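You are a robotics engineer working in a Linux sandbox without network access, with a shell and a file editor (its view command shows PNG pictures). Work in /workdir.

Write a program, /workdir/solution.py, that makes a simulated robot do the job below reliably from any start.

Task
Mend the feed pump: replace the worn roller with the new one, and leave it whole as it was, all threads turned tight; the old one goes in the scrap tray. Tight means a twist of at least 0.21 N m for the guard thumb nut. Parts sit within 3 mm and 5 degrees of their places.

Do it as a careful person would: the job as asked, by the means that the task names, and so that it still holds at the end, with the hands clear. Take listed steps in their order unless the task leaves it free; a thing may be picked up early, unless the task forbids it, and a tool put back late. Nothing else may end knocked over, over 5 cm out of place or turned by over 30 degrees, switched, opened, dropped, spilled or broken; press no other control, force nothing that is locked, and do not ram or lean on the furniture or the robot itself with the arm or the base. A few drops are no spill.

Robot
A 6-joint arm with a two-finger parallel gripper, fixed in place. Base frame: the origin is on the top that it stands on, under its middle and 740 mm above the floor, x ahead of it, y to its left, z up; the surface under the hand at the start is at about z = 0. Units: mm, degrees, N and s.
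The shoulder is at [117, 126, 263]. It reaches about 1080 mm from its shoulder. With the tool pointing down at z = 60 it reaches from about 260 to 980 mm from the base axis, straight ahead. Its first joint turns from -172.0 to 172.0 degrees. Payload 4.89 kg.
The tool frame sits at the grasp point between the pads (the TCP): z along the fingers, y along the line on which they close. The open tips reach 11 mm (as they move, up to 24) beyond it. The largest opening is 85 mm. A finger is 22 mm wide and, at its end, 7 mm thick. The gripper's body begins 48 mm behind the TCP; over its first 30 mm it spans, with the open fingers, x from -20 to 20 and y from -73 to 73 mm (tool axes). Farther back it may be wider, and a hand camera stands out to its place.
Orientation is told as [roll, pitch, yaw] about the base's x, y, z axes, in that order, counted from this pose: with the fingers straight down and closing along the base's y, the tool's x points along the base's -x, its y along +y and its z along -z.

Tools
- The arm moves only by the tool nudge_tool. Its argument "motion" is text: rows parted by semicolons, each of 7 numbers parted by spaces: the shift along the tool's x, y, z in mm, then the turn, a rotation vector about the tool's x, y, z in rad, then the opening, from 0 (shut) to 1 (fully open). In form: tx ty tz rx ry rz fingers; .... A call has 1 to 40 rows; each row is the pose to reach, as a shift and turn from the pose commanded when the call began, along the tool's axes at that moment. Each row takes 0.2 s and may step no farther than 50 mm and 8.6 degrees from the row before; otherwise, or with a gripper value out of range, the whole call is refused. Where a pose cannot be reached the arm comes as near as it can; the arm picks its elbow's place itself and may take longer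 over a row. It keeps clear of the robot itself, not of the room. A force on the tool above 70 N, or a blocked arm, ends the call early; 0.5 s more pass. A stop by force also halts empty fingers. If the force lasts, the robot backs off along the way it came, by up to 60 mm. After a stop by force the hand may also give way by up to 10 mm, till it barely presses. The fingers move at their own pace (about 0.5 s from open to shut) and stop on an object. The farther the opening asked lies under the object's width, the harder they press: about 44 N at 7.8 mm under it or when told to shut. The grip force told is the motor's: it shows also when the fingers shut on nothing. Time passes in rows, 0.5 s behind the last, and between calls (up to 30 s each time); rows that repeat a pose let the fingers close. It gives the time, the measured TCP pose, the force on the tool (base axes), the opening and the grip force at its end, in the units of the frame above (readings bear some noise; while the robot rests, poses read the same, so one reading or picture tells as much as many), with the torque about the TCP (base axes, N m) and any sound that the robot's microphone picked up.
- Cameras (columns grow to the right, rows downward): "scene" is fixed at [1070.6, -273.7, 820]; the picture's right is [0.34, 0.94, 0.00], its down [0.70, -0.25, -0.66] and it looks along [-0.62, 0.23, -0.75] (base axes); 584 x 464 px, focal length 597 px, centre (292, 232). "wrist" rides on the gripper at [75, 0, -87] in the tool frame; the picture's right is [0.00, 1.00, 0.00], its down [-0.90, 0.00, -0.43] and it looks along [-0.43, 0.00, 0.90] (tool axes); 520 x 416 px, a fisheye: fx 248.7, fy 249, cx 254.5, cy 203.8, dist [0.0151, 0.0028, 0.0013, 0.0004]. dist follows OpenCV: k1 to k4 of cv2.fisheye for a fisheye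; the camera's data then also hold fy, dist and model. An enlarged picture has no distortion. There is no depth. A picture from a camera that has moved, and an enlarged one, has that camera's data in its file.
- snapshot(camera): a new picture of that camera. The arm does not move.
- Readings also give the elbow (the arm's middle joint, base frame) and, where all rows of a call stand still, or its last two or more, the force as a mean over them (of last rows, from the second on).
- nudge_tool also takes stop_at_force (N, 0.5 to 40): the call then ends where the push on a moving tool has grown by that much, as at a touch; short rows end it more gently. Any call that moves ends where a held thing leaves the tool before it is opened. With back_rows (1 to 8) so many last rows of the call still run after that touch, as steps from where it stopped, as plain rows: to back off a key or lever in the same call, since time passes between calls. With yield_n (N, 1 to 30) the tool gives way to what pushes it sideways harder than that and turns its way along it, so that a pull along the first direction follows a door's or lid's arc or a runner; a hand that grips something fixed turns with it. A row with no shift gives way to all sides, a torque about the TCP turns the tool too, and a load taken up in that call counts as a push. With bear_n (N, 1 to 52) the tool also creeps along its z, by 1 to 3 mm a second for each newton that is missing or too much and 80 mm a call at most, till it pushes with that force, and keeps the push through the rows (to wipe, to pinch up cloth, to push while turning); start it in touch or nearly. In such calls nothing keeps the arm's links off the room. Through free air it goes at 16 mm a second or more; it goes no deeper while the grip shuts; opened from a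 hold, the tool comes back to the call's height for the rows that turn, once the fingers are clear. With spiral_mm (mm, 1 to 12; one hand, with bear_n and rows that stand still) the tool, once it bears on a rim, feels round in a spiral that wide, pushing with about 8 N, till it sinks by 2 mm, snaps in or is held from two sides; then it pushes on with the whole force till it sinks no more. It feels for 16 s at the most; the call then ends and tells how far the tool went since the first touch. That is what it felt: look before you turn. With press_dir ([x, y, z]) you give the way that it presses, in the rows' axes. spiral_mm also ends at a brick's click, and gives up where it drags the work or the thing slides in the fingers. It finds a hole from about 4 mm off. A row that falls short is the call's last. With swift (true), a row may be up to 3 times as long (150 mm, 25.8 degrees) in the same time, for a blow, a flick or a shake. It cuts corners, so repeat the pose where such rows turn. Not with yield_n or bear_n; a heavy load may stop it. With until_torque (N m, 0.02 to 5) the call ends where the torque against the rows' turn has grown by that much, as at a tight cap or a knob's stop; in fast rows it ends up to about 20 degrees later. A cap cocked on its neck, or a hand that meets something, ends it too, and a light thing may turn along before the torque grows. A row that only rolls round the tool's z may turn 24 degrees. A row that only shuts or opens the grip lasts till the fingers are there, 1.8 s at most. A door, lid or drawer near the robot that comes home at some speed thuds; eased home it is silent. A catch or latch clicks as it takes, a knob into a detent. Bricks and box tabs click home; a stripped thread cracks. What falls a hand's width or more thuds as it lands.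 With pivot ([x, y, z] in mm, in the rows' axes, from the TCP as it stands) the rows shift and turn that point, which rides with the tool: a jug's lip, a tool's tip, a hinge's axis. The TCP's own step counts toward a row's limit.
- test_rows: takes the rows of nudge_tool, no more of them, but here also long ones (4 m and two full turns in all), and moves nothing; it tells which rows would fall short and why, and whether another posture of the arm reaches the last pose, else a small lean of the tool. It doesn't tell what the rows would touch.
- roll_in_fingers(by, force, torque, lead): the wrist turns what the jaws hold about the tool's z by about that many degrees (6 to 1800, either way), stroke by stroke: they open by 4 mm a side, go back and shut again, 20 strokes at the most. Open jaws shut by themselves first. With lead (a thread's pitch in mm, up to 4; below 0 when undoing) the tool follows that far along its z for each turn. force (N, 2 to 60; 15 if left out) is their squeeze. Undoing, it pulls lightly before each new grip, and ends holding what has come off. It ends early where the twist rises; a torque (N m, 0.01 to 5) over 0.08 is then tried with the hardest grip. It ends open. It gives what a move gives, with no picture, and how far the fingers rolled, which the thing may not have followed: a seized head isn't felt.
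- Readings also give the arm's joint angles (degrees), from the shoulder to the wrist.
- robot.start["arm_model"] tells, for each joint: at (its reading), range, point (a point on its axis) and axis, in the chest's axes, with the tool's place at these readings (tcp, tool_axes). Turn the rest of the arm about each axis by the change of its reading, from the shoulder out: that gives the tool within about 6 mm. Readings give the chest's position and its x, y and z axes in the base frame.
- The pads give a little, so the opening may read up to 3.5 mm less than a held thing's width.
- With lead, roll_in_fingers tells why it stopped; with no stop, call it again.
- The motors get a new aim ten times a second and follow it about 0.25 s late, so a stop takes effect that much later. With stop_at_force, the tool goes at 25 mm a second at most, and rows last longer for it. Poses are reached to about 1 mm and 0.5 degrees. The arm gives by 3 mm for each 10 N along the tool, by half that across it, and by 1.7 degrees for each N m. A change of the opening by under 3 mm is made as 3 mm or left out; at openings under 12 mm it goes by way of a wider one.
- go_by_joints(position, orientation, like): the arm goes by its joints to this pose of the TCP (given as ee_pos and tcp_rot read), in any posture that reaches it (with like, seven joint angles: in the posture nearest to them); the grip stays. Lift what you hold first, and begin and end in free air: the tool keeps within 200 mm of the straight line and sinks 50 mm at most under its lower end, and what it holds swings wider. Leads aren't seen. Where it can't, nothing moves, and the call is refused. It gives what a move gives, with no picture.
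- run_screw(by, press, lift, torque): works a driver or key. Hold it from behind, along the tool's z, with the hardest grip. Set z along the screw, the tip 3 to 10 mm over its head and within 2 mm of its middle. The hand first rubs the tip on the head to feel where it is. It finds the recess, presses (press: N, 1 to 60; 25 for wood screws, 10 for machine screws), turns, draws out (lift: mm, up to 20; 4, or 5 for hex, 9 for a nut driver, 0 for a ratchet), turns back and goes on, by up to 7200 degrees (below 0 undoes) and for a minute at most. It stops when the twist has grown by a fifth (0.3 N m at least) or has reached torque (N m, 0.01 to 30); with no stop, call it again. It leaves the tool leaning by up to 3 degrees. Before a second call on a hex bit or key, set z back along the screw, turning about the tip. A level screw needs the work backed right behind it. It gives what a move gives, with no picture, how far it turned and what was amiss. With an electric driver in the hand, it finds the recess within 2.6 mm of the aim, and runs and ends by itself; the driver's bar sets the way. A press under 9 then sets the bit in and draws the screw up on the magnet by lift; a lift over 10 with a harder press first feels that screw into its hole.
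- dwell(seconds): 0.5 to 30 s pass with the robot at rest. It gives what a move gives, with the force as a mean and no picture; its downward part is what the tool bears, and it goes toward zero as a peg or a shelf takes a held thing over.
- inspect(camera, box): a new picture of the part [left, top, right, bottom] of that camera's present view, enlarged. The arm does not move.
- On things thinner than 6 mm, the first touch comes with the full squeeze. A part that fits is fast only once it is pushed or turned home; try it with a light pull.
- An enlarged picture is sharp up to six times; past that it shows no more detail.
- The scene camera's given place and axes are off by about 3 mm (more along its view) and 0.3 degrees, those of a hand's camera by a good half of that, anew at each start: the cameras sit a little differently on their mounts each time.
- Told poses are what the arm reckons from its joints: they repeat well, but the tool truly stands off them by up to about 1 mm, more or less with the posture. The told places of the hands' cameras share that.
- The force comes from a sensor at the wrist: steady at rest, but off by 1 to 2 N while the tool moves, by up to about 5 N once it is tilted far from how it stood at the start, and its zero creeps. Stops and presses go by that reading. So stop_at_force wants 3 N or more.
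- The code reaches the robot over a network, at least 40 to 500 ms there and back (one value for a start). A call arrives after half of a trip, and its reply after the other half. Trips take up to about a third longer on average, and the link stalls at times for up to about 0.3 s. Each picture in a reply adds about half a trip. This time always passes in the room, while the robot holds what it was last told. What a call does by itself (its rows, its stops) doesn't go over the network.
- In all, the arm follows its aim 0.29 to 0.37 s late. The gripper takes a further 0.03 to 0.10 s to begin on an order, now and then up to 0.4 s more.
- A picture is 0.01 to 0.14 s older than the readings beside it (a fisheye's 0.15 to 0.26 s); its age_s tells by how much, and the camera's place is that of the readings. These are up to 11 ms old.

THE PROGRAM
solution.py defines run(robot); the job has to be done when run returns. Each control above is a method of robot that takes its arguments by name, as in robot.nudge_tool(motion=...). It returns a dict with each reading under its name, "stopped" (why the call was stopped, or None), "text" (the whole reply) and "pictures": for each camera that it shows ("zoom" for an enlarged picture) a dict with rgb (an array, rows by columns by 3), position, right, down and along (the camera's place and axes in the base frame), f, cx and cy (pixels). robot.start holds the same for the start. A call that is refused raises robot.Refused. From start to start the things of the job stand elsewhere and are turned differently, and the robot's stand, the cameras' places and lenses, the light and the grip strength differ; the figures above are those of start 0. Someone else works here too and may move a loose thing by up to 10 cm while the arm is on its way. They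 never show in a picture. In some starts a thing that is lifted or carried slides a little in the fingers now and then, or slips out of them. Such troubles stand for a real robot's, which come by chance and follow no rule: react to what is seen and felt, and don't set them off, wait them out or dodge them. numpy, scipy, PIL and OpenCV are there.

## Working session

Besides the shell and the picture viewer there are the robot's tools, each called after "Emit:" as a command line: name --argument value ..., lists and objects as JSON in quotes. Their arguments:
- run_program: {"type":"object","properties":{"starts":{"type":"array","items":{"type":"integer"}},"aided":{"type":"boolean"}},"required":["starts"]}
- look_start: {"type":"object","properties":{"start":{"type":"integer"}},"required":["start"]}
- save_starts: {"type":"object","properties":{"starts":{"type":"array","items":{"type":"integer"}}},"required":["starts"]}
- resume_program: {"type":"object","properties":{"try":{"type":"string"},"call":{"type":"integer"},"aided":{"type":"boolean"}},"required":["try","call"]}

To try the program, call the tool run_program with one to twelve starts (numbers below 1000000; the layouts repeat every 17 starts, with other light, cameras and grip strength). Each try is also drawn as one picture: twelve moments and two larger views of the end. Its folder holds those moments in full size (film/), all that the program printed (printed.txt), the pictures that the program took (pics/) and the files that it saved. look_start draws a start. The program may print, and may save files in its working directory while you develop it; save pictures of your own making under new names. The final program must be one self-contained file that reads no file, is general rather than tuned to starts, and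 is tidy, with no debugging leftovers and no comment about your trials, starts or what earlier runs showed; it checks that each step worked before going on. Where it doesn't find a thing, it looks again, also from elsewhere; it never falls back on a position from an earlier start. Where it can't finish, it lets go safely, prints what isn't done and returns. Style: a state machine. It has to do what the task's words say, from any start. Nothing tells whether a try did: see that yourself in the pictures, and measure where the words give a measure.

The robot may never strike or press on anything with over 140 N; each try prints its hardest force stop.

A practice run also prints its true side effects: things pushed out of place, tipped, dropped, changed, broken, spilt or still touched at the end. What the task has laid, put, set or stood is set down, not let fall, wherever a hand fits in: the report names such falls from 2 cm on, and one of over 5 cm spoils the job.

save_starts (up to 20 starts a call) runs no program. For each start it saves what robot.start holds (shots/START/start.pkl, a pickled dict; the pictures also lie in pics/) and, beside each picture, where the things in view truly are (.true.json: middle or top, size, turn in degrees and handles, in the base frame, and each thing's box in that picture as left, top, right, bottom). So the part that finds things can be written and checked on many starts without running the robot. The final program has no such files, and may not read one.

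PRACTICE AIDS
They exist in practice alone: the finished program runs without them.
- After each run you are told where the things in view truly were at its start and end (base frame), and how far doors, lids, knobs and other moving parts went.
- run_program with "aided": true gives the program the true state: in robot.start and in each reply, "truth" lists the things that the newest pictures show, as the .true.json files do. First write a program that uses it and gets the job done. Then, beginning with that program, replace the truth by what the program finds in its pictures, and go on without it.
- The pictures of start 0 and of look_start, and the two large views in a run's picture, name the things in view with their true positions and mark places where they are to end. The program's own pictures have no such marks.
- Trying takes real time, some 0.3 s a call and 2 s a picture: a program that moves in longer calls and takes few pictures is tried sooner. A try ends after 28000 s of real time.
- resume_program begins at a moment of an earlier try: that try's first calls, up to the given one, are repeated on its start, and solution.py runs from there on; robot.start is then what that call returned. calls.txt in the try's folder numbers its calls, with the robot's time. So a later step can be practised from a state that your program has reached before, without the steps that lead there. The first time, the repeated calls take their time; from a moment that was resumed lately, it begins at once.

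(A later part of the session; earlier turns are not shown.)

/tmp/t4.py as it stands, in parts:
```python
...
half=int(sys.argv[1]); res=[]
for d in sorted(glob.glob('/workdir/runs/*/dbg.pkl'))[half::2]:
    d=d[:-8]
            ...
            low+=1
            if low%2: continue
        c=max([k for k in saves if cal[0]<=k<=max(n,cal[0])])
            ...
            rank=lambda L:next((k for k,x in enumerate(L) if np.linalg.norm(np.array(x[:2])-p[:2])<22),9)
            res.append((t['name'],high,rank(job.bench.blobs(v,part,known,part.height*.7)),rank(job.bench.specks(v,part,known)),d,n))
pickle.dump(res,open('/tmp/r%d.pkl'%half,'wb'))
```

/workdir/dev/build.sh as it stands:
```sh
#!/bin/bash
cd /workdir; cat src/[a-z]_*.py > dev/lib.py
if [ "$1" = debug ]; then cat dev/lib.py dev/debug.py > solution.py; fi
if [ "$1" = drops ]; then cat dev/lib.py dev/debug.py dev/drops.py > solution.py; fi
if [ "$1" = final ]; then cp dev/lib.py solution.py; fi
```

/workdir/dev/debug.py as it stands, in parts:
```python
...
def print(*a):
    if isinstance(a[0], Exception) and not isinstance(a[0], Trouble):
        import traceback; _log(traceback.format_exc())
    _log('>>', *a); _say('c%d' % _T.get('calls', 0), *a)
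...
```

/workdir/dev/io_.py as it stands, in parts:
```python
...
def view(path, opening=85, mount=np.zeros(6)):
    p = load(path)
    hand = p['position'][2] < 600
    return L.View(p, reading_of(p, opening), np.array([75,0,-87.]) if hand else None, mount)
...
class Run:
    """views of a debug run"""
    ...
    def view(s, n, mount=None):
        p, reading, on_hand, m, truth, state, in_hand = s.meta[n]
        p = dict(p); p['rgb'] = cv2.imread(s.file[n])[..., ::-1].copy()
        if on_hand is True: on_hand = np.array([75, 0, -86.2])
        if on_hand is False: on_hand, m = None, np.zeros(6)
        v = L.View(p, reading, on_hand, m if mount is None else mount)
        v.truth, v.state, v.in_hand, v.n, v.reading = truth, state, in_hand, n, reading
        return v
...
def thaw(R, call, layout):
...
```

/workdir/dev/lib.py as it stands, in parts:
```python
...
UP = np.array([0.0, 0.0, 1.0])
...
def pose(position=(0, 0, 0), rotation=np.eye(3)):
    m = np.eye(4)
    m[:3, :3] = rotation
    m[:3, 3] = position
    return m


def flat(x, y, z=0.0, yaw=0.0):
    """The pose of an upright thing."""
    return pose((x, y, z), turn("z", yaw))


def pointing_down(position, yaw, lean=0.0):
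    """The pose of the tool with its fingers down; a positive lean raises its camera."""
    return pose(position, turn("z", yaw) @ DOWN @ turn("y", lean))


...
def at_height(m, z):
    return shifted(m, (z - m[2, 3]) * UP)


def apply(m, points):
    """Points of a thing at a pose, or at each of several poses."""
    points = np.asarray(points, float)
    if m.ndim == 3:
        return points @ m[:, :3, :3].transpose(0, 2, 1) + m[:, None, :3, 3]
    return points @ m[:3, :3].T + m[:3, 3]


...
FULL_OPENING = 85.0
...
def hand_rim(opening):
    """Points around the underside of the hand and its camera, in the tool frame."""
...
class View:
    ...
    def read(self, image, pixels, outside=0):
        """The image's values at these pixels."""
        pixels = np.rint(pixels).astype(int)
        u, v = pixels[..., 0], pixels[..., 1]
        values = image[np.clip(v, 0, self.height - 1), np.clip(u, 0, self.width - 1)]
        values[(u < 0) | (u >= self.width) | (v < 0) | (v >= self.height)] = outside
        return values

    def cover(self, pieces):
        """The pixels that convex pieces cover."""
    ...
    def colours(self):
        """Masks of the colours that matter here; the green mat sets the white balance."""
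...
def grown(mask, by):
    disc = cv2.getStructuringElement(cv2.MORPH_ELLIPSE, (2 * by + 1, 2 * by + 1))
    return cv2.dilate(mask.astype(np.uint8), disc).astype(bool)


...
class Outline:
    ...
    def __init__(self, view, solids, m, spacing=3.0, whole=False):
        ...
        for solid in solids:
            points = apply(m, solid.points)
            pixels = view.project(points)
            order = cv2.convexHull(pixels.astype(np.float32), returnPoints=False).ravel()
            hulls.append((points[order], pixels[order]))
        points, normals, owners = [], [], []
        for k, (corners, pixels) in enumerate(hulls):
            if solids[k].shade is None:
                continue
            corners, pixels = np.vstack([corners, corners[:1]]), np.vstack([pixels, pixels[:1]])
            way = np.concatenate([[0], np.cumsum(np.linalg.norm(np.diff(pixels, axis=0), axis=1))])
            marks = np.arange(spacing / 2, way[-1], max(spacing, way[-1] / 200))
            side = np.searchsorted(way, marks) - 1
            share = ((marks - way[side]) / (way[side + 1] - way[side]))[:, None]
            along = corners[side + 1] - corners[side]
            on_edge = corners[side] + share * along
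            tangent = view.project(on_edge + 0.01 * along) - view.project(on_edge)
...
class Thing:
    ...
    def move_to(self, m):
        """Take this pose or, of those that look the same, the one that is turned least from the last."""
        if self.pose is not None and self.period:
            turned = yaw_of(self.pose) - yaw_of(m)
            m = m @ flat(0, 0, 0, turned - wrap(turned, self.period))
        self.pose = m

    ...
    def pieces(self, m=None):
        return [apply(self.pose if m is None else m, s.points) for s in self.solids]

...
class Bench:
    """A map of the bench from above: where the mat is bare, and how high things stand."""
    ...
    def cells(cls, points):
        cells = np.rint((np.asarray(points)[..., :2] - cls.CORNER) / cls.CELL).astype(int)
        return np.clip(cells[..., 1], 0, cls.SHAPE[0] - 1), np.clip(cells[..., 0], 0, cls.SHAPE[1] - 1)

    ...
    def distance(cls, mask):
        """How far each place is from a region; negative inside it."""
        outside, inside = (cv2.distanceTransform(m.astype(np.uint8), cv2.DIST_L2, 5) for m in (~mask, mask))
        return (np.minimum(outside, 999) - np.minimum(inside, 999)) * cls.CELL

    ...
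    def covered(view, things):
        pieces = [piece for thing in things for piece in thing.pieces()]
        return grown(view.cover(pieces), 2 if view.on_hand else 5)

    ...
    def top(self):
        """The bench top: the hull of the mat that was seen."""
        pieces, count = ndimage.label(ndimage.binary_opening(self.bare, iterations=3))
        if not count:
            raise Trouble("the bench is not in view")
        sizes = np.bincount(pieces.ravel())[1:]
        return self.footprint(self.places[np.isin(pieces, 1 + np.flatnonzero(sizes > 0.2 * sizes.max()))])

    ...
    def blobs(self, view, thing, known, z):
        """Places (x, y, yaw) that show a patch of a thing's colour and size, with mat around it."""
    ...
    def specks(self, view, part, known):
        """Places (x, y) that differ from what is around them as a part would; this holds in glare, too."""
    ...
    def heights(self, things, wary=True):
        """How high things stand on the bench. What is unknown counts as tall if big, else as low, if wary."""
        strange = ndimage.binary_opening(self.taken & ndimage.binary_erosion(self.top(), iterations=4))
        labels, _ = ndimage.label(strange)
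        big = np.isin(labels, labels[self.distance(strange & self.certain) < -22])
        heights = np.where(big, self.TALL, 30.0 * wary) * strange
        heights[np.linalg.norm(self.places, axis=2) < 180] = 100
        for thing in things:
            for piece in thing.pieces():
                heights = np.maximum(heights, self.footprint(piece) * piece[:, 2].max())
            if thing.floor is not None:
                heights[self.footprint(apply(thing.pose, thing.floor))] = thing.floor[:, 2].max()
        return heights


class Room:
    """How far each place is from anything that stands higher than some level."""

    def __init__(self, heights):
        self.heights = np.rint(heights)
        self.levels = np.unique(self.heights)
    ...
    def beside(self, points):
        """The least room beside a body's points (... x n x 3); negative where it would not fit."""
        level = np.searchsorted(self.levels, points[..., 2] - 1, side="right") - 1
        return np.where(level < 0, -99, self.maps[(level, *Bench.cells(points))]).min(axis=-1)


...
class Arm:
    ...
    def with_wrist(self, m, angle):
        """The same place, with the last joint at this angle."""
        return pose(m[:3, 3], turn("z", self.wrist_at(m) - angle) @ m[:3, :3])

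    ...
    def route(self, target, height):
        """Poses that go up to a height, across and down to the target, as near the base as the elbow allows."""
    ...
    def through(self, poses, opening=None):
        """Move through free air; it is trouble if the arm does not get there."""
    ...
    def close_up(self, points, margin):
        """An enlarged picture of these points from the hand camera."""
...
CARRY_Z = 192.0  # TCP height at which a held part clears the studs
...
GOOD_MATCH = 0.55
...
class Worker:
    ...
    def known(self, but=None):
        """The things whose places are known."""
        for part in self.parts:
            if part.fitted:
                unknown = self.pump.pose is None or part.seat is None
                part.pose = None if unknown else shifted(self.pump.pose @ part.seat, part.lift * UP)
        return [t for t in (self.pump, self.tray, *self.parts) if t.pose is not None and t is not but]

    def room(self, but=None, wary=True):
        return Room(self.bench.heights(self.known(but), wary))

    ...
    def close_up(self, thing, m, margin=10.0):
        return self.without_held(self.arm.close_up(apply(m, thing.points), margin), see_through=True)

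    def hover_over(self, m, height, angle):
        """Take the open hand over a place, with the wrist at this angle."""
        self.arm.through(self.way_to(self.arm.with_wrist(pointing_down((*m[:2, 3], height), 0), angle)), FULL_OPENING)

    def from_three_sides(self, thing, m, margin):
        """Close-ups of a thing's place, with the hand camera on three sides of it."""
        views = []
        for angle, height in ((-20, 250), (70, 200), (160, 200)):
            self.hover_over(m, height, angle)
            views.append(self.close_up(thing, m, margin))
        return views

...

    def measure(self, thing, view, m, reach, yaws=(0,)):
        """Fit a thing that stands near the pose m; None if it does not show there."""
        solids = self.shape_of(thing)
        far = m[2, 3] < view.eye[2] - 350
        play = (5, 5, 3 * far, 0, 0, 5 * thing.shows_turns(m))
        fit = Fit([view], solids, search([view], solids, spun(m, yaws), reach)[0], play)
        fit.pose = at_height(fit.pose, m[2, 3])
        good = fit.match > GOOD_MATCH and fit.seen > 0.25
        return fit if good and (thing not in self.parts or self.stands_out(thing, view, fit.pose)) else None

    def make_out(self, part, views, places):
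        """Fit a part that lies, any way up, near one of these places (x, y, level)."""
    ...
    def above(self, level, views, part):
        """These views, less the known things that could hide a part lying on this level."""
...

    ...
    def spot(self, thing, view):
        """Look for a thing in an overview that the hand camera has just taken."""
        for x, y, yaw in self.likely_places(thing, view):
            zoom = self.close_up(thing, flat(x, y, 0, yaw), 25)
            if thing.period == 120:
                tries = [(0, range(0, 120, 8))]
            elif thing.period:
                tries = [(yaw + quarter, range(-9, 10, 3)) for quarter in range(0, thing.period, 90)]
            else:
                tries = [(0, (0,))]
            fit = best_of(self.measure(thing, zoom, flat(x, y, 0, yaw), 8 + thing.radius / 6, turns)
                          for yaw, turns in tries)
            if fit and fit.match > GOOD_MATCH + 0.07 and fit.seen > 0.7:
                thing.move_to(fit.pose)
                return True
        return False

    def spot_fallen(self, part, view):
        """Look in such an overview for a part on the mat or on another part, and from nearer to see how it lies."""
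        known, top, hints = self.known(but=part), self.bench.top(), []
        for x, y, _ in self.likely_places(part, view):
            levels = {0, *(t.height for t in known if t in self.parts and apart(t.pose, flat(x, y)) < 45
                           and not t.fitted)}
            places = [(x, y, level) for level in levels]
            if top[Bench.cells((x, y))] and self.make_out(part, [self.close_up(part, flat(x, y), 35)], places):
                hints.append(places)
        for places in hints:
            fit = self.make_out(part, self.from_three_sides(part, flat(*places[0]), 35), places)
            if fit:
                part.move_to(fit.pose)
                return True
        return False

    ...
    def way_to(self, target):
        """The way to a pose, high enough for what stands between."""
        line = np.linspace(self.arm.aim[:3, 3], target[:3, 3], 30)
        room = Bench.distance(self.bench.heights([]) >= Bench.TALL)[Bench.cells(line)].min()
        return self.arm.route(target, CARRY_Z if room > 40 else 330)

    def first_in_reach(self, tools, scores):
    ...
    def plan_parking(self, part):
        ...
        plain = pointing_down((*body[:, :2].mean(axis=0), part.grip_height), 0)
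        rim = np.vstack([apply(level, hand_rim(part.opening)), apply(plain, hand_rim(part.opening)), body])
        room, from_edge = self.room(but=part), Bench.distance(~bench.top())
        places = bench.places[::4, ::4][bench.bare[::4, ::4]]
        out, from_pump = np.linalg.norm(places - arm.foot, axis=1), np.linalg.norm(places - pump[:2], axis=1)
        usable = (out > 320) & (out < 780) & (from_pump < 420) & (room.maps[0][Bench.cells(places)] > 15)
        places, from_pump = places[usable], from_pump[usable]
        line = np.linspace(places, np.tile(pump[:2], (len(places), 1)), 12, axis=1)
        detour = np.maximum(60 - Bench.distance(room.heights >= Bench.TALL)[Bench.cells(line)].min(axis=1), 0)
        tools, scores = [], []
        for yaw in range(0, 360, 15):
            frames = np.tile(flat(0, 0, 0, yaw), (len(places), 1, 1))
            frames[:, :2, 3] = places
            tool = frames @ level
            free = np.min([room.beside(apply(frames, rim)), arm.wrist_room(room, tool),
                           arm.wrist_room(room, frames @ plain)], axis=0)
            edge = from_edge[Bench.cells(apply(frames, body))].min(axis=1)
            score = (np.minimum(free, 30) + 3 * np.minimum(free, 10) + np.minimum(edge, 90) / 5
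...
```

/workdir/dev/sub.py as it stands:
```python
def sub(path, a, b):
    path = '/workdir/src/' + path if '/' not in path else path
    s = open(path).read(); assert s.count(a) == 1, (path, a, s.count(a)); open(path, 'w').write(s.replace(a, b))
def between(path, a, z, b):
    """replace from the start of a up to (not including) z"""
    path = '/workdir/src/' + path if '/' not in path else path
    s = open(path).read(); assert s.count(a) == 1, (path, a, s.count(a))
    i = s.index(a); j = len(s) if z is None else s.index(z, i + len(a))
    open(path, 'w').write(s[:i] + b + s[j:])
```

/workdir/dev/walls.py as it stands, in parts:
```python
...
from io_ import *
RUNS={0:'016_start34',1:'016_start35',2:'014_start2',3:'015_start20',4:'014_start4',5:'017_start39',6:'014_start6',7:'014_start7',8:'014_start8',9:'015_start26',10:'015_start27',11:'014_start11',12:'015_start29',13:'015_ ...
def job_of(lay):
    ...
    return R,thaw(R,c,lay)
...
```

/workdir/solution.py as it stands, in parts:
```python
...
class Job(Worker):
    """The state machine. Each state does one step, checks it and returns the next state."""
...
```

View /tmp/m.png

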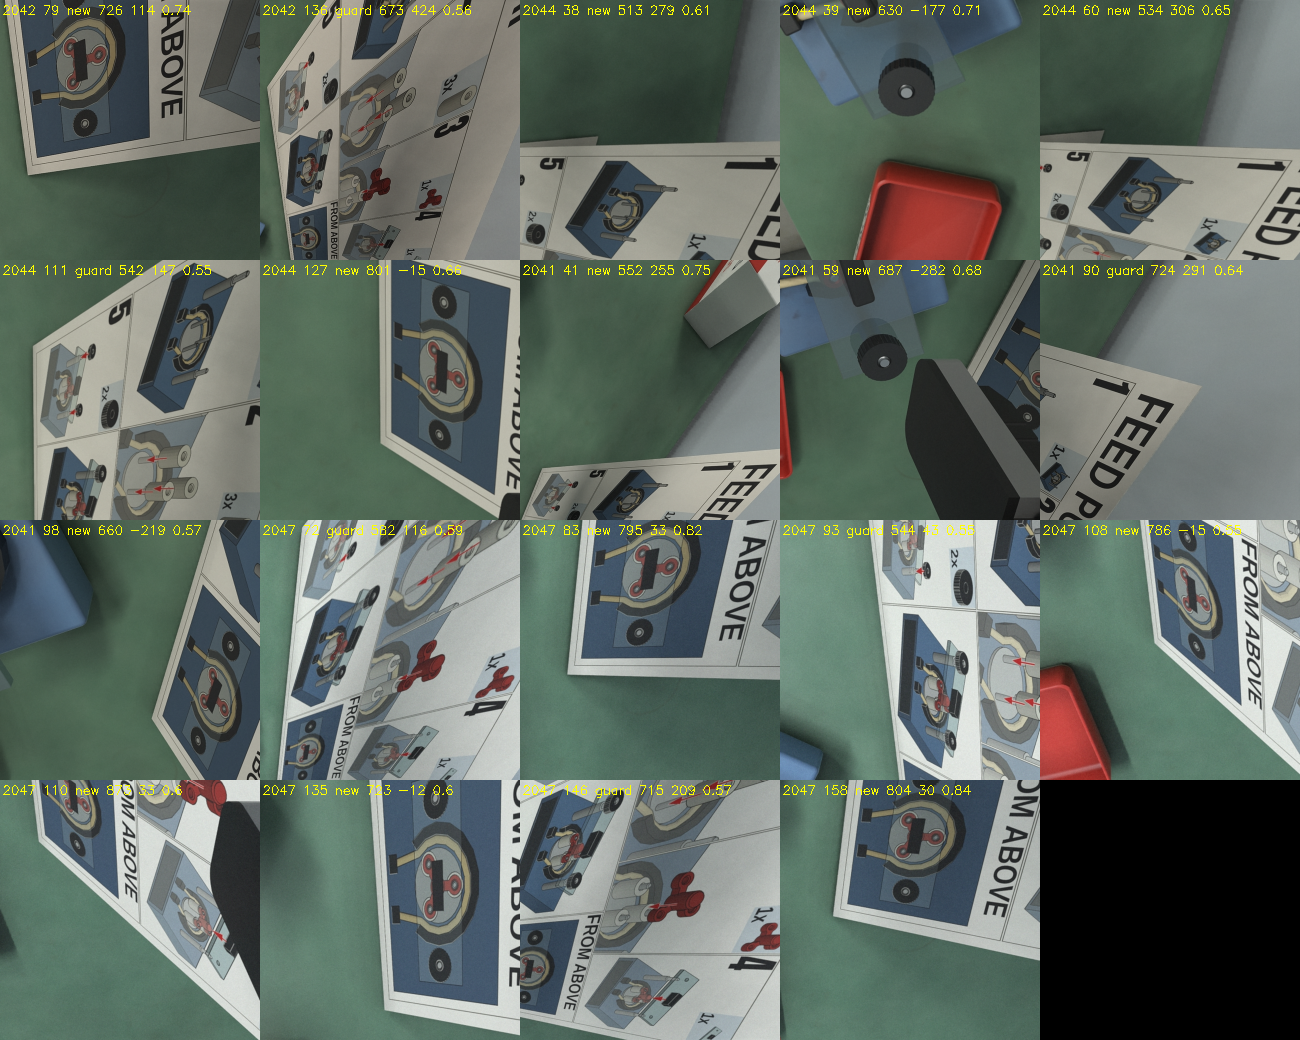

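```bash
cd /workdir/dev; cat > /tmp/p6.py <<'E'
from sub import *
between('f_worker.py','    def hover_over(self, m, height, angle):','    def from_three_sides(','''    def hover_over(self, m, height, angle):
        """Take the open hand over a place, with the wrist at this angle; higher up beside something tall."""
        tool = self.arm.with_wrist(pointing_down((*m[:2, 3], height), 0), angle)
        if self.room(wary=False).beside(apply(tool, hand_rim(FULL_OPENING)) + 10 * UP) < 5:
            tool = at_height(tool, Bench.TALL + 25)
        self.arm.through(self.way_to(tool), FULL_OPENING)

''')
sub('f_worker.py','''    def measure(self, thing, view, m, reach, yaws=(0,)):
''','''    def mat_around(self, thing, view, m):
        """The share of mat around a thing in an overview; the drawings on the leaflet have none around them."""
        inside = view.cover(thing.pieces(m))
        ring = grown(inside, 7) & ~grown(inside, 1) & view.clear & ~Bench.covered(view, self.known(but=thing))
        return view.colours()["greenish"][ring].mean() if ring.sum() > 20 else 1.0

    def measure(self, thing, view, m, reach, yaws=(0,)):
''')
E
PYTHONPATH=. python3 /tmp/p6.py && ./build.sh; cat > /tmp/t9.py <<'E'
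import sys,re; sys.path.insert(0,'/workdir/dev')
from walls import *
from lib import *
for s in (2042,2044,2041,2047):
    d='/workdir/runs/026_start%d'%s; R=Run(d); c=min(k for k,(n,z) in R.dbg['saves'].items() if n=='unscrew'); job=thaw(R,c,s%17)
    for m in re.finditer(r'c(\d+) FALSE HINT (\w+) (\S+) (\S+) (\S+) (\w+)',open(d+'/printed.txt').read()):
        n=int(m[1]); part=job.new if m[2]=='new' else job.guard; x,y=float(m[3]),float(m[4])
        o=max(k for k in R.file if k<n and 'wrist' in R.file[k])
        fit=job.make_out(part,[R.view(n)],[(x,y,0)])
        print(s,n,m[2],fit and (round(fit.match,2),round(fit.seen,2),round(job.mat_around(part,R.view(o),fit.pose),2),job.bench.heights([],False)[Bench.cells(fit.pose[:2,3])]))
E
cat > /tmp/t10.py <<'E'
import re
s=open('/tmp/t4.py').read()
s=s.replace("res.append((t['name'],high,rank(job.bench.blobs(v,part,known,part.height*.7)),rank(job.bench.specks(v,part,known)),d,n))","res.append((t['name'],high,job.mat_around(part,v,flat(*p[:2],0,t['yaw'])),d,n))").replace("if low%2: continue","continue").replace("[half::2]","")
exec(s)
for k in sorted({r[0] for r in res}):
    a=np.array([r[2] for r in res if r[0]==k]); print(k,len(a),np.percentile(a,[0,1,3,10,50]).round(2))
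E
(timeout 500 python3 /tmp/t9.py > /tmp/o9 2>&1 & timeout 500 python3 /tmp/t10.py 0; wait); cat /tmp/o9
```

```text
guard thumb nut 369 [0.58 0.82 0.91 0.97 1.  ]
roller 272 [0.91 0.95 0.98 0.99 1.  ]
rotor guard 111 [1. 1. 1. 1. 1.]
rotor spider 109 [0.56 0.56 0.57 0.59 0.87]
worn roller 2 [1. 1. 1. 1. 1.]
2042 79 new (0.74, 1.0, np.float64(0.0), np.float64(275.0))
2042 136 guard (0.56, 1.0, np.float64(0.0), np.float64(0.0))
2044 38 new (0.61, 1.0, np.float64(0.0), np.float64(275.0))
2044 39 new (0.71, 0.52, np.float64(1.0), np.float64(0.0))
2044 60 new (0.65, 1.0, np.float64(0.0), np.float64(275.0))
2044 111 guard (0.55, 1.0, np.float64(0.0), np.float64(275.0))
2044 127 new (0.66, 1.0, np.float64(0.17), np.float64(275.0))
2041 41 new (0.75, 1.0, np.float64(0.0), np.float64(275.0))
2041 59 new (0.68, 0.65, np.float64(1.0), np.float64(0.0))
2041 90 guard (0.64, 1.0, np.float64(0.0), np.float64(0.0))
2041 98 new (0.57, 1.0, np.float64(0.21), np.float64(275.0))
2047 72 guard (0.59, 1.0, np.float64(0.0), np.float64(275.0))
2047 83 new (0.82, 1.0, np.float64(0.0), np.float64(275.0))
2047 93 guard (0.55, 1.0, np.float64(0.25), np.float64(275.0))
2047 108 new (0.55, 1.0, np.float64(0.02), np.float64(275.0))
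2047 110 new (0.6, 1.0, np.float64(0.01), np.float64(0.0))
2047 135 new (0.6, 1.0, np.float64(0.16), np.float64(275.0))
2047 146 guard (0.57, 1.0, np.float64(0.0), np.float64(275.0))
2047 158 new (0.84, 1.0, np.float64(0.0), np.float64(275.0))
```

```bash
cd /workdir/dev; cat > /tmp/p7.py <<'E'
from sub import *
between('f_worker.py','    def mat_around(self, thing, view, m):','    def measure(','''    def on_the_mat(self, thing, view, m):
        """Tell whether an overview shows mat around a thing; the drawings on the leaflet have none around them."""
        inside = view.cover(thing.pieces(m))
        ring = grown(inside, 7) & ~grown(inside, 1) & view.clear & ~Bench.covered(view, self.known(but=thing))
        return ring.sum() < 20 or view.colours()["greenish"][ring].mean() > 0.4

''')
sub('f_worker.py','''            if fit and fit.match > GOOD_MATCH + 0.07 and fit.seen > 0.7:
                thing.move_to(fit.pose)
''','''            plain = fit and fit.match > GOOD_MATCH + 0.07 and fit.seen > 0.7
            if plain and (thing not in self.parts or self.on_the_mat(thing, view, fit.pose)):
                thing.move_to(fit.pose)
''')
sub('f_worker.py','''            if top[Bench.cells((x, y))] and self.make_out(part, [self.close_up(part, flat(x, y), 35)], places):
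                hints.append(places)
''','''            fit = top[Bench.cells((x, y))] and self.make_out(part, [self.close_up(part, flat(x, y), 35)], places)
            if fit and self.on_the_mat(part, view, fit.pose):
                hints.append(places)
''')
E
PYTHONPATH=. python3 /tmp/p7.py && ./build.sh final && python3 lint.py; awk 'length>120' lib.py; diff ../keep/v019.py ../solution.py; cat drops.py
```

```text
328c328
<                  "white": plain & (light > -0.25)}
---
>                  "white": plain & (light > -0.25), "greenish": greenness > 0.06}
747a748,760
>     def specks(self, view, part, known):
>         """Places (x, y) that differ from what is around them as a part would; this holds in glare, too."""
>         pixels, disc = self.pixels(view, part.height * 0.7), cv2.getStructuringElement(cv2.MORPH_ELLIPSE, (15, 15))
>         shades = view.read(view.channels, pixels)
>         signal = shades @ np.float32({"white": (1, 0, 0), "dark": (-1, 0, 0)}.get(part.colour, (0, -0.5, -0.5)))
>         shown = view.read(view.clear & ~self.covered(view, known), pixels)
>         score = cv2.morphologyEx(signal, cv2.MORPH_TOPHAT, disc) / (cv2.blur(shades[..., 0], (15, 15)) + 25)
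>         around = cv2.blur(view.read(view.colours()["greenish"], pixels).astype(np.float32), (21, 21))
>         score = cv2.GaussianBlur(score * shown, (0, 0), 2)
>         peaks = (score == cv2.dilate(score, disc)) & (score > 0.08) & (around > 0.3)
>         peaks &= self.top() & (self.heights([], wary=False) == 0)
>         return list(self.places[peaks][np.argsort(-(score * around)[peaks])])
> 
1085,1086c1098,1102
<         """Take the open hand over a place, with the wrist at this angle."""
<         self.arm.through(self.way_to(self.arm.with_wrist(pointing_down((*m[:2, 3], height), 0), angle)), FULL_OPENING)
---
>         """Take the open hand over a place, with the wrist at this angle; higher up beside something tall."""
>         tool = self.arm.with_wrist(pointing_down((*m[:2, 3], height), 0), angle)
>         if self.room(wary=False).beside(apply(tool, hand_rim(FULL_OPENING)) + 10 * UP) < 5:
>             tool = at_height(tool, Bench.TALL + 25)
>         self.arm.through(self.way_to(tool), FULL_OPENING)
1101a1118,1123
>     def on_the_mat(self, thing, view, m):
>         """Tell whether an overview shows mat around a thing; the drawings on the leaflet have none around them."""
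>         inside = view.cover(thing.pieces(m))
>         ring = grown(inside, 7) & ~grown(inside, 1) & view.clear & ~Bench.covered(view, self.known(but=thing))
>         return ring.sum() < 20 or view.colours()["greenish"][ring].mean() > 0.4
> 
1160a1183,1189
>     def likely_places(self, thing, view):
>         """The places (x, y, yaw) in an overview that are worth a closer look for a thing."""
>         bench, known = self.bench, self.known(but=thing)
>         places = bench.blobs(view, thing, known, DECK_Z if thing is self.pump else thing.height * 0.7)[:4]
>         specks = bench.specks(view, thing, known)[:3] if thing in self.parts and bench.bare.any() else []
>         return places + [(x, y, 0) for x, y in specks if all(math.dist((x, y), place[:2]) > 12 for place in places)]
> 
1163,1164c1192
<         level = DECK_Z if thing is self.pump else thing.height * 0.7
<         for x, y, yaw in self.bench.blobs(view, thing, self.known(but=thing), level)[:4]:
---
>         for x, y, yaw in self.likely_places(thing, view):
1174c1202,1203
<             if fit and fit.match > GOOD_MATCH + 0.07 and fit.seen > 0.7:
---
>             plain = fit and fit.match > GOOD_MATCH + 0.07 and fit.seen > 0.7
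>             if plain and (thing not in self.parts or self.on_the_mat(thing, view, fit.pose)):
1182c1211
<         for x, y, _ in self.bench.blobs(view, part, known, part.height * 0.7)[:4]:
---
>         for x, y, _ in self.likely_places(part, view):
1186c1215,1216
<             if top[Bench.cells((x, y))] and self.make_out(part, [self.close_up(part, flat(x, y), 35)], places):
---
>             fit = top[Bench.cells((x, y))] and self.make_out(part, [self.close_up(part, flat(x, y), 35)], places)
>             if fit and self.on_the_mat(part, view, fit.pose):
1703a1734,1741
>     def grip_anew(self):
>         """Let go of the nut on its stud, turn the wrist back and take the nut by its middle."""
>         arm, nut = self.arm, self.part
>         axis = (self.pump.pose @ nut.seat)[:2, 3]
>         rows = self.swing_back(axis, -WRIST_LIMIT, NUT_Z + self.above_seat() + nut.grip_height)
>         arm.follow([(arm.aim, rows[1][1])] + rows[1:])
>         self.in_hand = pose((0, 0, nut.grip_height), DOWN)
> 
1705c1743
<         """Run the nut down its stud."""
---
>         """Run the nut down its stud; turning it off the tool's axis would drag the pump."""
1709c1747,1748
<         axis = (self.pump.pose @ nut.seat)[:2, 3]
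---
>         elif abs(self.in_hand[0, 3]) > 1.5:
>             self.grip_anew()
1714,1717c1753
<             grip = NUT_Z + self.above_seat() + nut.grip_height
<             rows = self.swing_back(axis, -WRIST_LIMIT, grip)
<             arm.follow([(arm.aim, rows[1][1])] + rows[1:])
<             self.in_hand = pose((0, 0, nut.grip_height), DOWN)
---
>             self.grip_anew()


# ======== drop practice
import random as _random
_D = dict(left=Counter(), fuse=None, rng=None)
_PER = 2
def _drop_call(s, **k):
    job = _T.get('job')
    if _D['rng'] is None:
        _D['rng'] = _random.Random(str(s.start['ee_pos']) + str(float(np.asarray(s.start['pictures']['scene']['rgb']).mean())) + 'a')
    rng = _D['rng']
    held = job is not None and job.in_hand is not None and not job.part.fitted and job.arm.opening == 0
    if not held:
        _D['fuse'] = None
        return _Spy.__getattr__(s, 'nudge_tool')(**k)
    key = (job.part.name, job.part in job.to_remove)
    if _D['fuse'] is None:
        _D['fuse'] = 1e9
        if tilt_of(job.in_hand) > 176 and _D['left'][key] < _PER:
            _D['left'][key] += 1
            if rng.random() < 0.65: _D['fuse'] = rng.uniform(0.6, 4.5)
    rows = k['motion'].split('; ')
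    if _D['fuse'] > 0.2 * len(rows):
        _D['fuse'] -= 0.2 * len(rows) + 0.6
        return _Spy.__getattr__(s, 'nudge_tool')(**k)
    n = max(0, int(_D['fuse'] / 0.2))
    rows = (rows + rows[-1:] * 3)[:min(n + 3, 40)]
    rows = rows[:n] + [r.rsplit(' ', 1)[0] + ' %.3f' % ((job.part.width + 7) / 85) for r in rows[n:]]
    _D['fuse'] = None
    _log('DROP', key)
    r = dict(_Spy.__getattr__(s, 'nudge_tool')(motion='; '.join(rows)))
    r['stopped'] = 'the held thing left the tool'
    return r
_Spy.nudge_tool = _drop_call
_gu = Job.give_up
def _give_up(self):
    part = self.part
    _log('LOST', part and part.name)
    if part is None or part is self.guard or part.fitted or _D.setdefault('lost', Counter())[part] > 0: return _gu(self)
    _D['lost'][part] += 1
    if self.in_hand is not None:
        try: self.put_down()
        except Exception: return _gu(self)
    part.pose = None
    self.to_remove = [p for p in self.to_remove if p is not part]; self.to_fit = [p for p in self.to_fit if p is not part]
    return self.choose
Job.give_up = _give_up
_fa = Job.find_again
def _find_again(self):
    _D['n'] = _D.get('n', 0) + 1
    if _D['n'] > 1:
        _D['n'] = 0
        return self.give_up
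    r = _fa(self)
    if r == self.choose:
        _D['n'] = 0
        t = self.sought
        _log('FOUND', t.name, (apply(t.pose, t.middle) if t in self.parts else t.pose[:3, 3]).round(1), 'tilt %.0f yaw %.0f' % (tilt_of(t.pose), yaw_of(t.pose)))
    return r
Job.find_again = _find_again
MOST_VISITS = 14
```

```bash
cd /workdir/dev; cat > /tmp/p8.py <<'E'
from sub import *
between('f_worker.py','    def hover_over(self, m, height, angle):','    def from_three_sides(','''    def hover_over(self, m, height, angle):
        """Take the open hand over a place, with the wrist at this angle; higher up beside something tall."""
        if self.bench.from_tall(m[:3, 3]) < 80:
            height = Bench.TALL + 25
        self.arm.through(self.way_to(self.arm.with_wrist(pointing_down((*m[:2, 3], height), 0), angle)), FULL_OPENING)

''')
sub('f_worker.py','''        room = Bench.distance(self.bench.heights([]) >= Bench.TALL)[Bench.cells(line)].min()
        return self.arm.route(target, CARRY_Z if room > 40 else 330)
''','''        return self.arm.route(target, CARRY_Z if self.bench.from_tall(line).min() > 40 else 330)
''')
sub('f_worker.py','''        detour = np.maximum(60 - Bench.distance(room.heights >= Bench.TALL)[Bench.cells(line)].min(axis=1), 0)
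''','''        detour = np.maximum(60 - bench.from_tall(line).min(axis=1), 0)
''')
sub('d_things.py','''        return heights


class Room:''','''        return heights

    def from_tall(self, points):
        """How far these points are from anything tall, as seen from above."""
        return self.distance(self.heights([]) >= self.TALL)[self.cells(points)]


class Room:''')
E
PYTHONPATH=. python3 /tmp/p8.py && ./build.sh final && python3 lint.py; awk 'length>120' lib.py; grep -n "\.heights\b" lib.py; python3 - <<'E'
import sys; sys.path.insert(0,'/workdir/dev')
from walls import *
for lay in RUNS:
    R,job=job_of(lay); print(lay,[int(job.bench.from_tall(t.pose[:3,3])) for t in (job.pump,job.tray,job.new)],end='; ')
E
```

```text
758:        peaks &= self.top() & (self.heights([], wary=False) == 0)
777:        return self.distance(self.heights([]) >= self.TALL)[self.cells(points)]
784:        self.heights = np.rint(heights)
785:        self.levels = np.unique(self.heights)
786:        self.maps = np.array([Bench.distance(self.heights > z) for z in self.levels])
1077:        return Room(self.bench.heights(self.known(but), wary))
0 [161, 169, 93]; 1 [184, 206, 377]; 2 [190, 264, 57]; 3 [219, 255, 171]; 4 [216, 195, 142]; 5 [246, 162, 219]; 6 [176, 164, 320]; 7 [194, 144, 232]; 8 [216, 195, 211]; 9 [182, 263, 149]; 10 [189, 240, 69]; 11 [205, 227, 257]; 12 [176, 269, 137]; 13 [247, 368, 66]; 14 [228, 261, 106]; 15 [237, 266, 400]; 16 [126, 223, 142]; 
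```

```bash
cd /workdir/dev; cat > /tmp/p9.py <<'E'
from sub import *
sub('d_things.py','''        self.heights = np.rint(heights)
        self.levels = np.unique(self.heights)
        self.maps = np.array([Bench.distance(self.heights > z) for z in self.levels])
''','''        heights = np.rint(heights)
        self.levels = np.unique(heights)
        self.maps = np.array([Bench.distance(heights > z) for z in self.levels])
''')
E
PYTHONPATH=. python3 /tmp/p9.py && ./build.sh final && python3 lint.py && ./build.sh drops; cat >> ../solution.py <<'E'

_PER = 1
_cal = Job.calibrate
def _probe(self):
    nxt = _cal(self)
    if self.surveyed:
        self.sought = self.new
        return self.find_again
    return nxt
Job.calibrate = _probe
E
```

```text
(no output)
```

Emit:
run_program --starts '[2042,2050,2053,2055]' --aided true

```text
start 2042: the program ran to its end; ended at 1270 s after 590 calls; force stops 0; side effects: none; picture: runs/027_start2042/film.png
truly, at the start (base frame, mm): feed pump drive middle [570.0, -153.0, 69.0], turned 50.0 degrees; roller middle [554.0, -139.0, 73.0], turned 50.0 degrees; roller middle [567.0, -173.0, 73.0], turned 50.0 degrees; roller middle [326.0, -37.0, 13.0], turned 36.0 degrees; rotor spider middle [566.0, -149.0, 97.0], turned 50.0 degrees; rotor guard middle [570.0, -153.0, 125.0], turned 50.0 degrees; guard thumb nut middle [528.0, -203.0, 128.0], turned 50.0 degrees; guard thumb nut middle [612.0, -102.0, 128.0], turned 50.0 degrees; worn roller middle [590.0, -145.0, 73.0], turned 50.0 degrees; scrap tray inside top [793.0, -205.0, 4.0], turned -7.0 degrees; feed pump leaflet middle [512.0, 127.0, 133.0], turned 4.0 degrees
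truly, at the end (base frame, mm): feed pump drive middle [570.0, -152.0, 69.0], turned 50.0 degrees; roller middle [553.0, -139.0, 73.0], turned 50.0 degrees; roller middle [566.0, -173.0, 73.0], turned 51.0 degrees; roller middle [589.0, -145.0, 73.0], turned 133.0 degrees; rotor spider middle [565.0, -149.0, 97.0], turned 50.0 degrees; rotor guard middle [569.0, -152.0, 124.0], turned 50.0 degrees; guard thumb nut middle [528.0, -203.0, 128.0], turned 39.0 degrees; guard thumb nut middle [612.0, -101.0, 128.0], turned 29.0 degrees; worn roller middle [795.0, -204.0, 17.0], turned 27.0 degrees; scrap tray inside top [793.0, -205.0, 4.0], turned -7.0 degrees; scrap tray middle [793.0, -205.0, 15.0], turned -7.0 degrees
c51 the thumb nut 1 has left the fingers
c104 the thumb nut 2 has left the fingers
c151 the guard has left the fingers
c197 the spider has left the fingers
c256 the worn roller has left the fingers
c378 the guard has left the fingers
c477 the thumb nut 1 has left the fingers
c545 the thumb nut 1 is tight: 0.49 N m
c581 the thumb nut 2 is tight: 0.47 N m
c590 The pump is mended.

start 2050: the program ran to its end; ended at 1352 s after 704 calls; force stops 0; side effects: hp worn was dropped, not set down; picture: runs/027_start2050/film.png
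truly, at the start (base frame, mm): feed pump drive middle [350.0, -388.0, 69.0], turned -36.0 degrees; roller middle [363.0, -371.0, 73.0], turned -36.0 degrees; roller middle [330.0, -386.0, 73.0], turned -36.0 degrees; roller middle [356.0, -226.0, 13.0], turned -95.0 degrees; rotor spider middle [353.0, -384.0, 97.0], turned -36.0 degrees; rotor guard middle [350.0, -388.0, 125.0], turned -36.0 degrees; guard thumb nut middle [297.0, -350.0, 128.0], turned -36.0 degrees; guard thumb nut middle [404.0, -426.0, 128.0], turned -36.0 degrees; worn roller middle [359.0, -407.0, 73.0], turned -36.0 degrees; scrap tray inside top [511.0, -533.0, 4.0], turned -78.0 degrees; scrap tray middle [511.0, -533.0, 15.0], turned -78.0 degrees
truly, at the end (base frame, mm): feed pump drive middle [351.0, -383.0, 69.0], turned -33.0 degrees; roller middle [363.0, -366.0, 73.0], turned -33.0 degrees; roller middle [330.0, -382.0, 73.0], turned -33.0 degrees; roller middle [361.0, -402.0, 73.0], turned 171.0 degrees; rotor spider middle [354.0, -379.0, 97.0], turned -33.0 degrees; rotor guard middle [352.0, -383.0, 124.0], turned -33.0 degrees; guard thumb nut middle [296.0, -347.0, 128.0], turned -84.0 degrees; guard thumb nut middle [407.0, -419.0, 128.0], turned 133.0 degrees; worn roller middle [508.0, -533.0, 13.0], turned -108.0 degrees; scrap tray inside top [510.0, -533.0, 4.0], turned -78.0 degrees; scrap tray middle [510.0, -533.0, 15.0], turned -78.0 degrees
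c49 the thumb nut 1 has left the fingers
c111 the thumb nut 2 has left the fingers
c154 the thumb nut 2 is not where it was
c194 the guard has left the fingers
c260 the spider has left the fingers
c306 the worn roller has left the fingers
c445 the spider has left the fingers
c518 the guard has left the fingers
c584 the thumb nut 1 has left the fingers
c630 the thumb nut 1 is tight: 0.41 N m
c644 the thumb nut 2 has left the fingers
c695 the thumb nut 2 is tight: 0.40 N m
c704 The pump is mended.

start 2053: the program ran to its end; ended at 1091 s after 679 calls; force stops 0; side effects: none; picture: runs/027_start2053/film.png
truly, at the start (base frame, mm): feed pump drive middle [552.0, -83.0, 69.0], turned 11.0 degrees; roller middle [548.0, -63.0, 73.0], turned 11.0 degrees; roller middle [536.0, -97.0, 73.0], turned 11.0 degrees; roller middle [320.0, 70.0, 13.0], turned -166.0 degrees; rotor spider middle [551.0, -78.0, 97.0], turned 11.0 degrees; rotor guard middle [552.0, -83.0, 125.0], turned 11.0 degrees; guard thumb nut middle [487.0, -96.0, 128.0], turned 11.0 degrees; guard thumb nut middle [616.0, -71.0, 128.0], turned 11.0 degrees; worn roller middle [571.0, -90.0, 73.0], turned 11.0 degrees; scrap tray inside top [747.0, -180.0, 4.0], turned 3.0 degrees; feed pump leaflet middle [515.0, 255.0, 133.0], turned 7.0 degrees
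truly, at the end (base frame, mm): feed pump drive middle [551.0, -83.0, 69.0], turned 11.0 degrees; roller middle [547.0, -62.0, 73.0], turned 11.0 degrees; roller middle [535.0, -96.0, 73.0], turned 43.0 degrees; roller middle [563.0, -121.0, 65.0], turned 94.0 degrees; rotor spider middle [551.0, -78.0, 97.0], turned 11.0 degrees; rotor guard middle [551.0, -82.0, 124.0], turned 11.0 degrees; guard thumb nut middle [486.0, -95.0, 128.0], turned -148.0 degrees; guard thumb nut middle [616.0, -71.0, 128.0], turned -70.0 degrees; worn roller middle [748.0, -180.0, 17.0], turned 7.0 degrees; scrap tray inside top [747.0, -180.0, 4.0], turned 3.0 degrees; scrap tray middle [747.0, -180.0, 15.0], turned 3.0 degrees
c51 the thumb nut 1 has left the fingers
c115 the thumb nut 2 has left the fingers
c162 the guard has left the fingers
c225 the spider has left the fingers
c284 the worn roller has left the fingers
c371 the new roller has left the fingers
c397 the fingers cannot get at the new roller
c397 the fingers cannot get at the new roller
c397 the fingers cannot get at the new roller
c397 the fingers cannot get at the new roller
c397 the fingers cannot get at the new roller
c397 the fingers cannot get at the new roller
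c397 the fingers cannot get at the new roller
c397 the fingers cannot get at the new roller
c397 the fingers cannot get at the new roller
c397 the fingers cannot get at the new roller
c397 the fingers cannot get at the new roller
c397 the fingers cannot get at the new roller
c409 the spider has left the fingers
c454 the guard has left the fingers
c501 the thumb nut 1 has left the fingers
c553 the thumb nut 1 is tight: 0.43 N m
c569 the thumb nut 2 has left the fingers
c608 the thumb nut 2 is not where it was
c670 the thumb nut 2 is tight: 0.41 N m
c679 The pump is mended.

start 2055: the program ran to its end; ended at 1482 s after 957 calls; force stops 0; side effects: none; picture: runs/027_start2055/film.png
truly, at the start (base frame, mm): feed pump drive middle [544.0, -217.0, 69.0], turned -14.0 degrees; roller middle [549.0, -196.0, 73.0], turned -14.0 degrees; roller middle [524.0, -222.0, 73.0], turned -14.0 degrees; roller middle [336.0, -363.0, 13.0], turned -148.0 degrees; rotor spider middle [545.0, -212.0, 97.0], turned -14.0 degrees; rotor guard middle [544.0, -217.0, 125.0], turned -14.0 degrees; guard thumb nut middle [480.0, -200.0, 128.0], turned -14.0 degrees; guard thumb nut middle [608.0, -233.0, 128.0], turned -14.0 degrees; worn roller middle [559.0, -231.0, 73.0], turned -14.0 degrees; scrap tray inside top [792.0, -256.0, 4.0], turned 4.0 degrees; feed pump leaflet middle [570.0, 114.0, 133.0], turned -4.0 degrees
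truly, at the end (base frame, mm): 
c54 the thumb nut 1 has left the fingers
c91 the thumb nut 1 is not where it was
c109 the thumb nut 1 is not where it was
c127 the thumb nut 1 is not where it was
c145 the thumb nut 1 is not where it was
c163 the thumb nut 1 is not where it was
c181 the thumb nut 1 is not where it was
c199 the thumb nut 1 is not where it was
c217 the thumb nut 1 is not where it was
c235 the thumb nut 1 is not where it was
c265 the thumb nut 1 is not where it was
c283 the thumb nut 1 is not where it was
c301 the thumb nut 1 is not where it was
c319 the thumb nut 1 is not where it was
c365 the guard has left the fingers
c430 the spider has left the fingers
c489 the worn roller has left the fingers
c575 the spider has left the fingers
c636 the guard has left the fingers
c704 the thumb nut 2 has left the fingers
c723 the thumb nut 2 is not where it was
c741 the thumb nut 2 is not where it was
c759 the thumb nut 2 is not where it was
c777 the thumb nut 2 is not where it was
c795 the thumb nut 2 is not where it was
c813 the thumb nut 2 is not where it was
c831 the thumb nut 2 is not where it was
c849 the thumb nut 2 is not where it was
c867 the thumb nut 2 is not where it was
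c885 the thumb nut 2 is not where it was
c903 the thumb nut 2 is not where it was
c921 the thumb nut 2 is not where it was
c939 the thumb nut 2 is not where it was
c957 The pump is mended.
```

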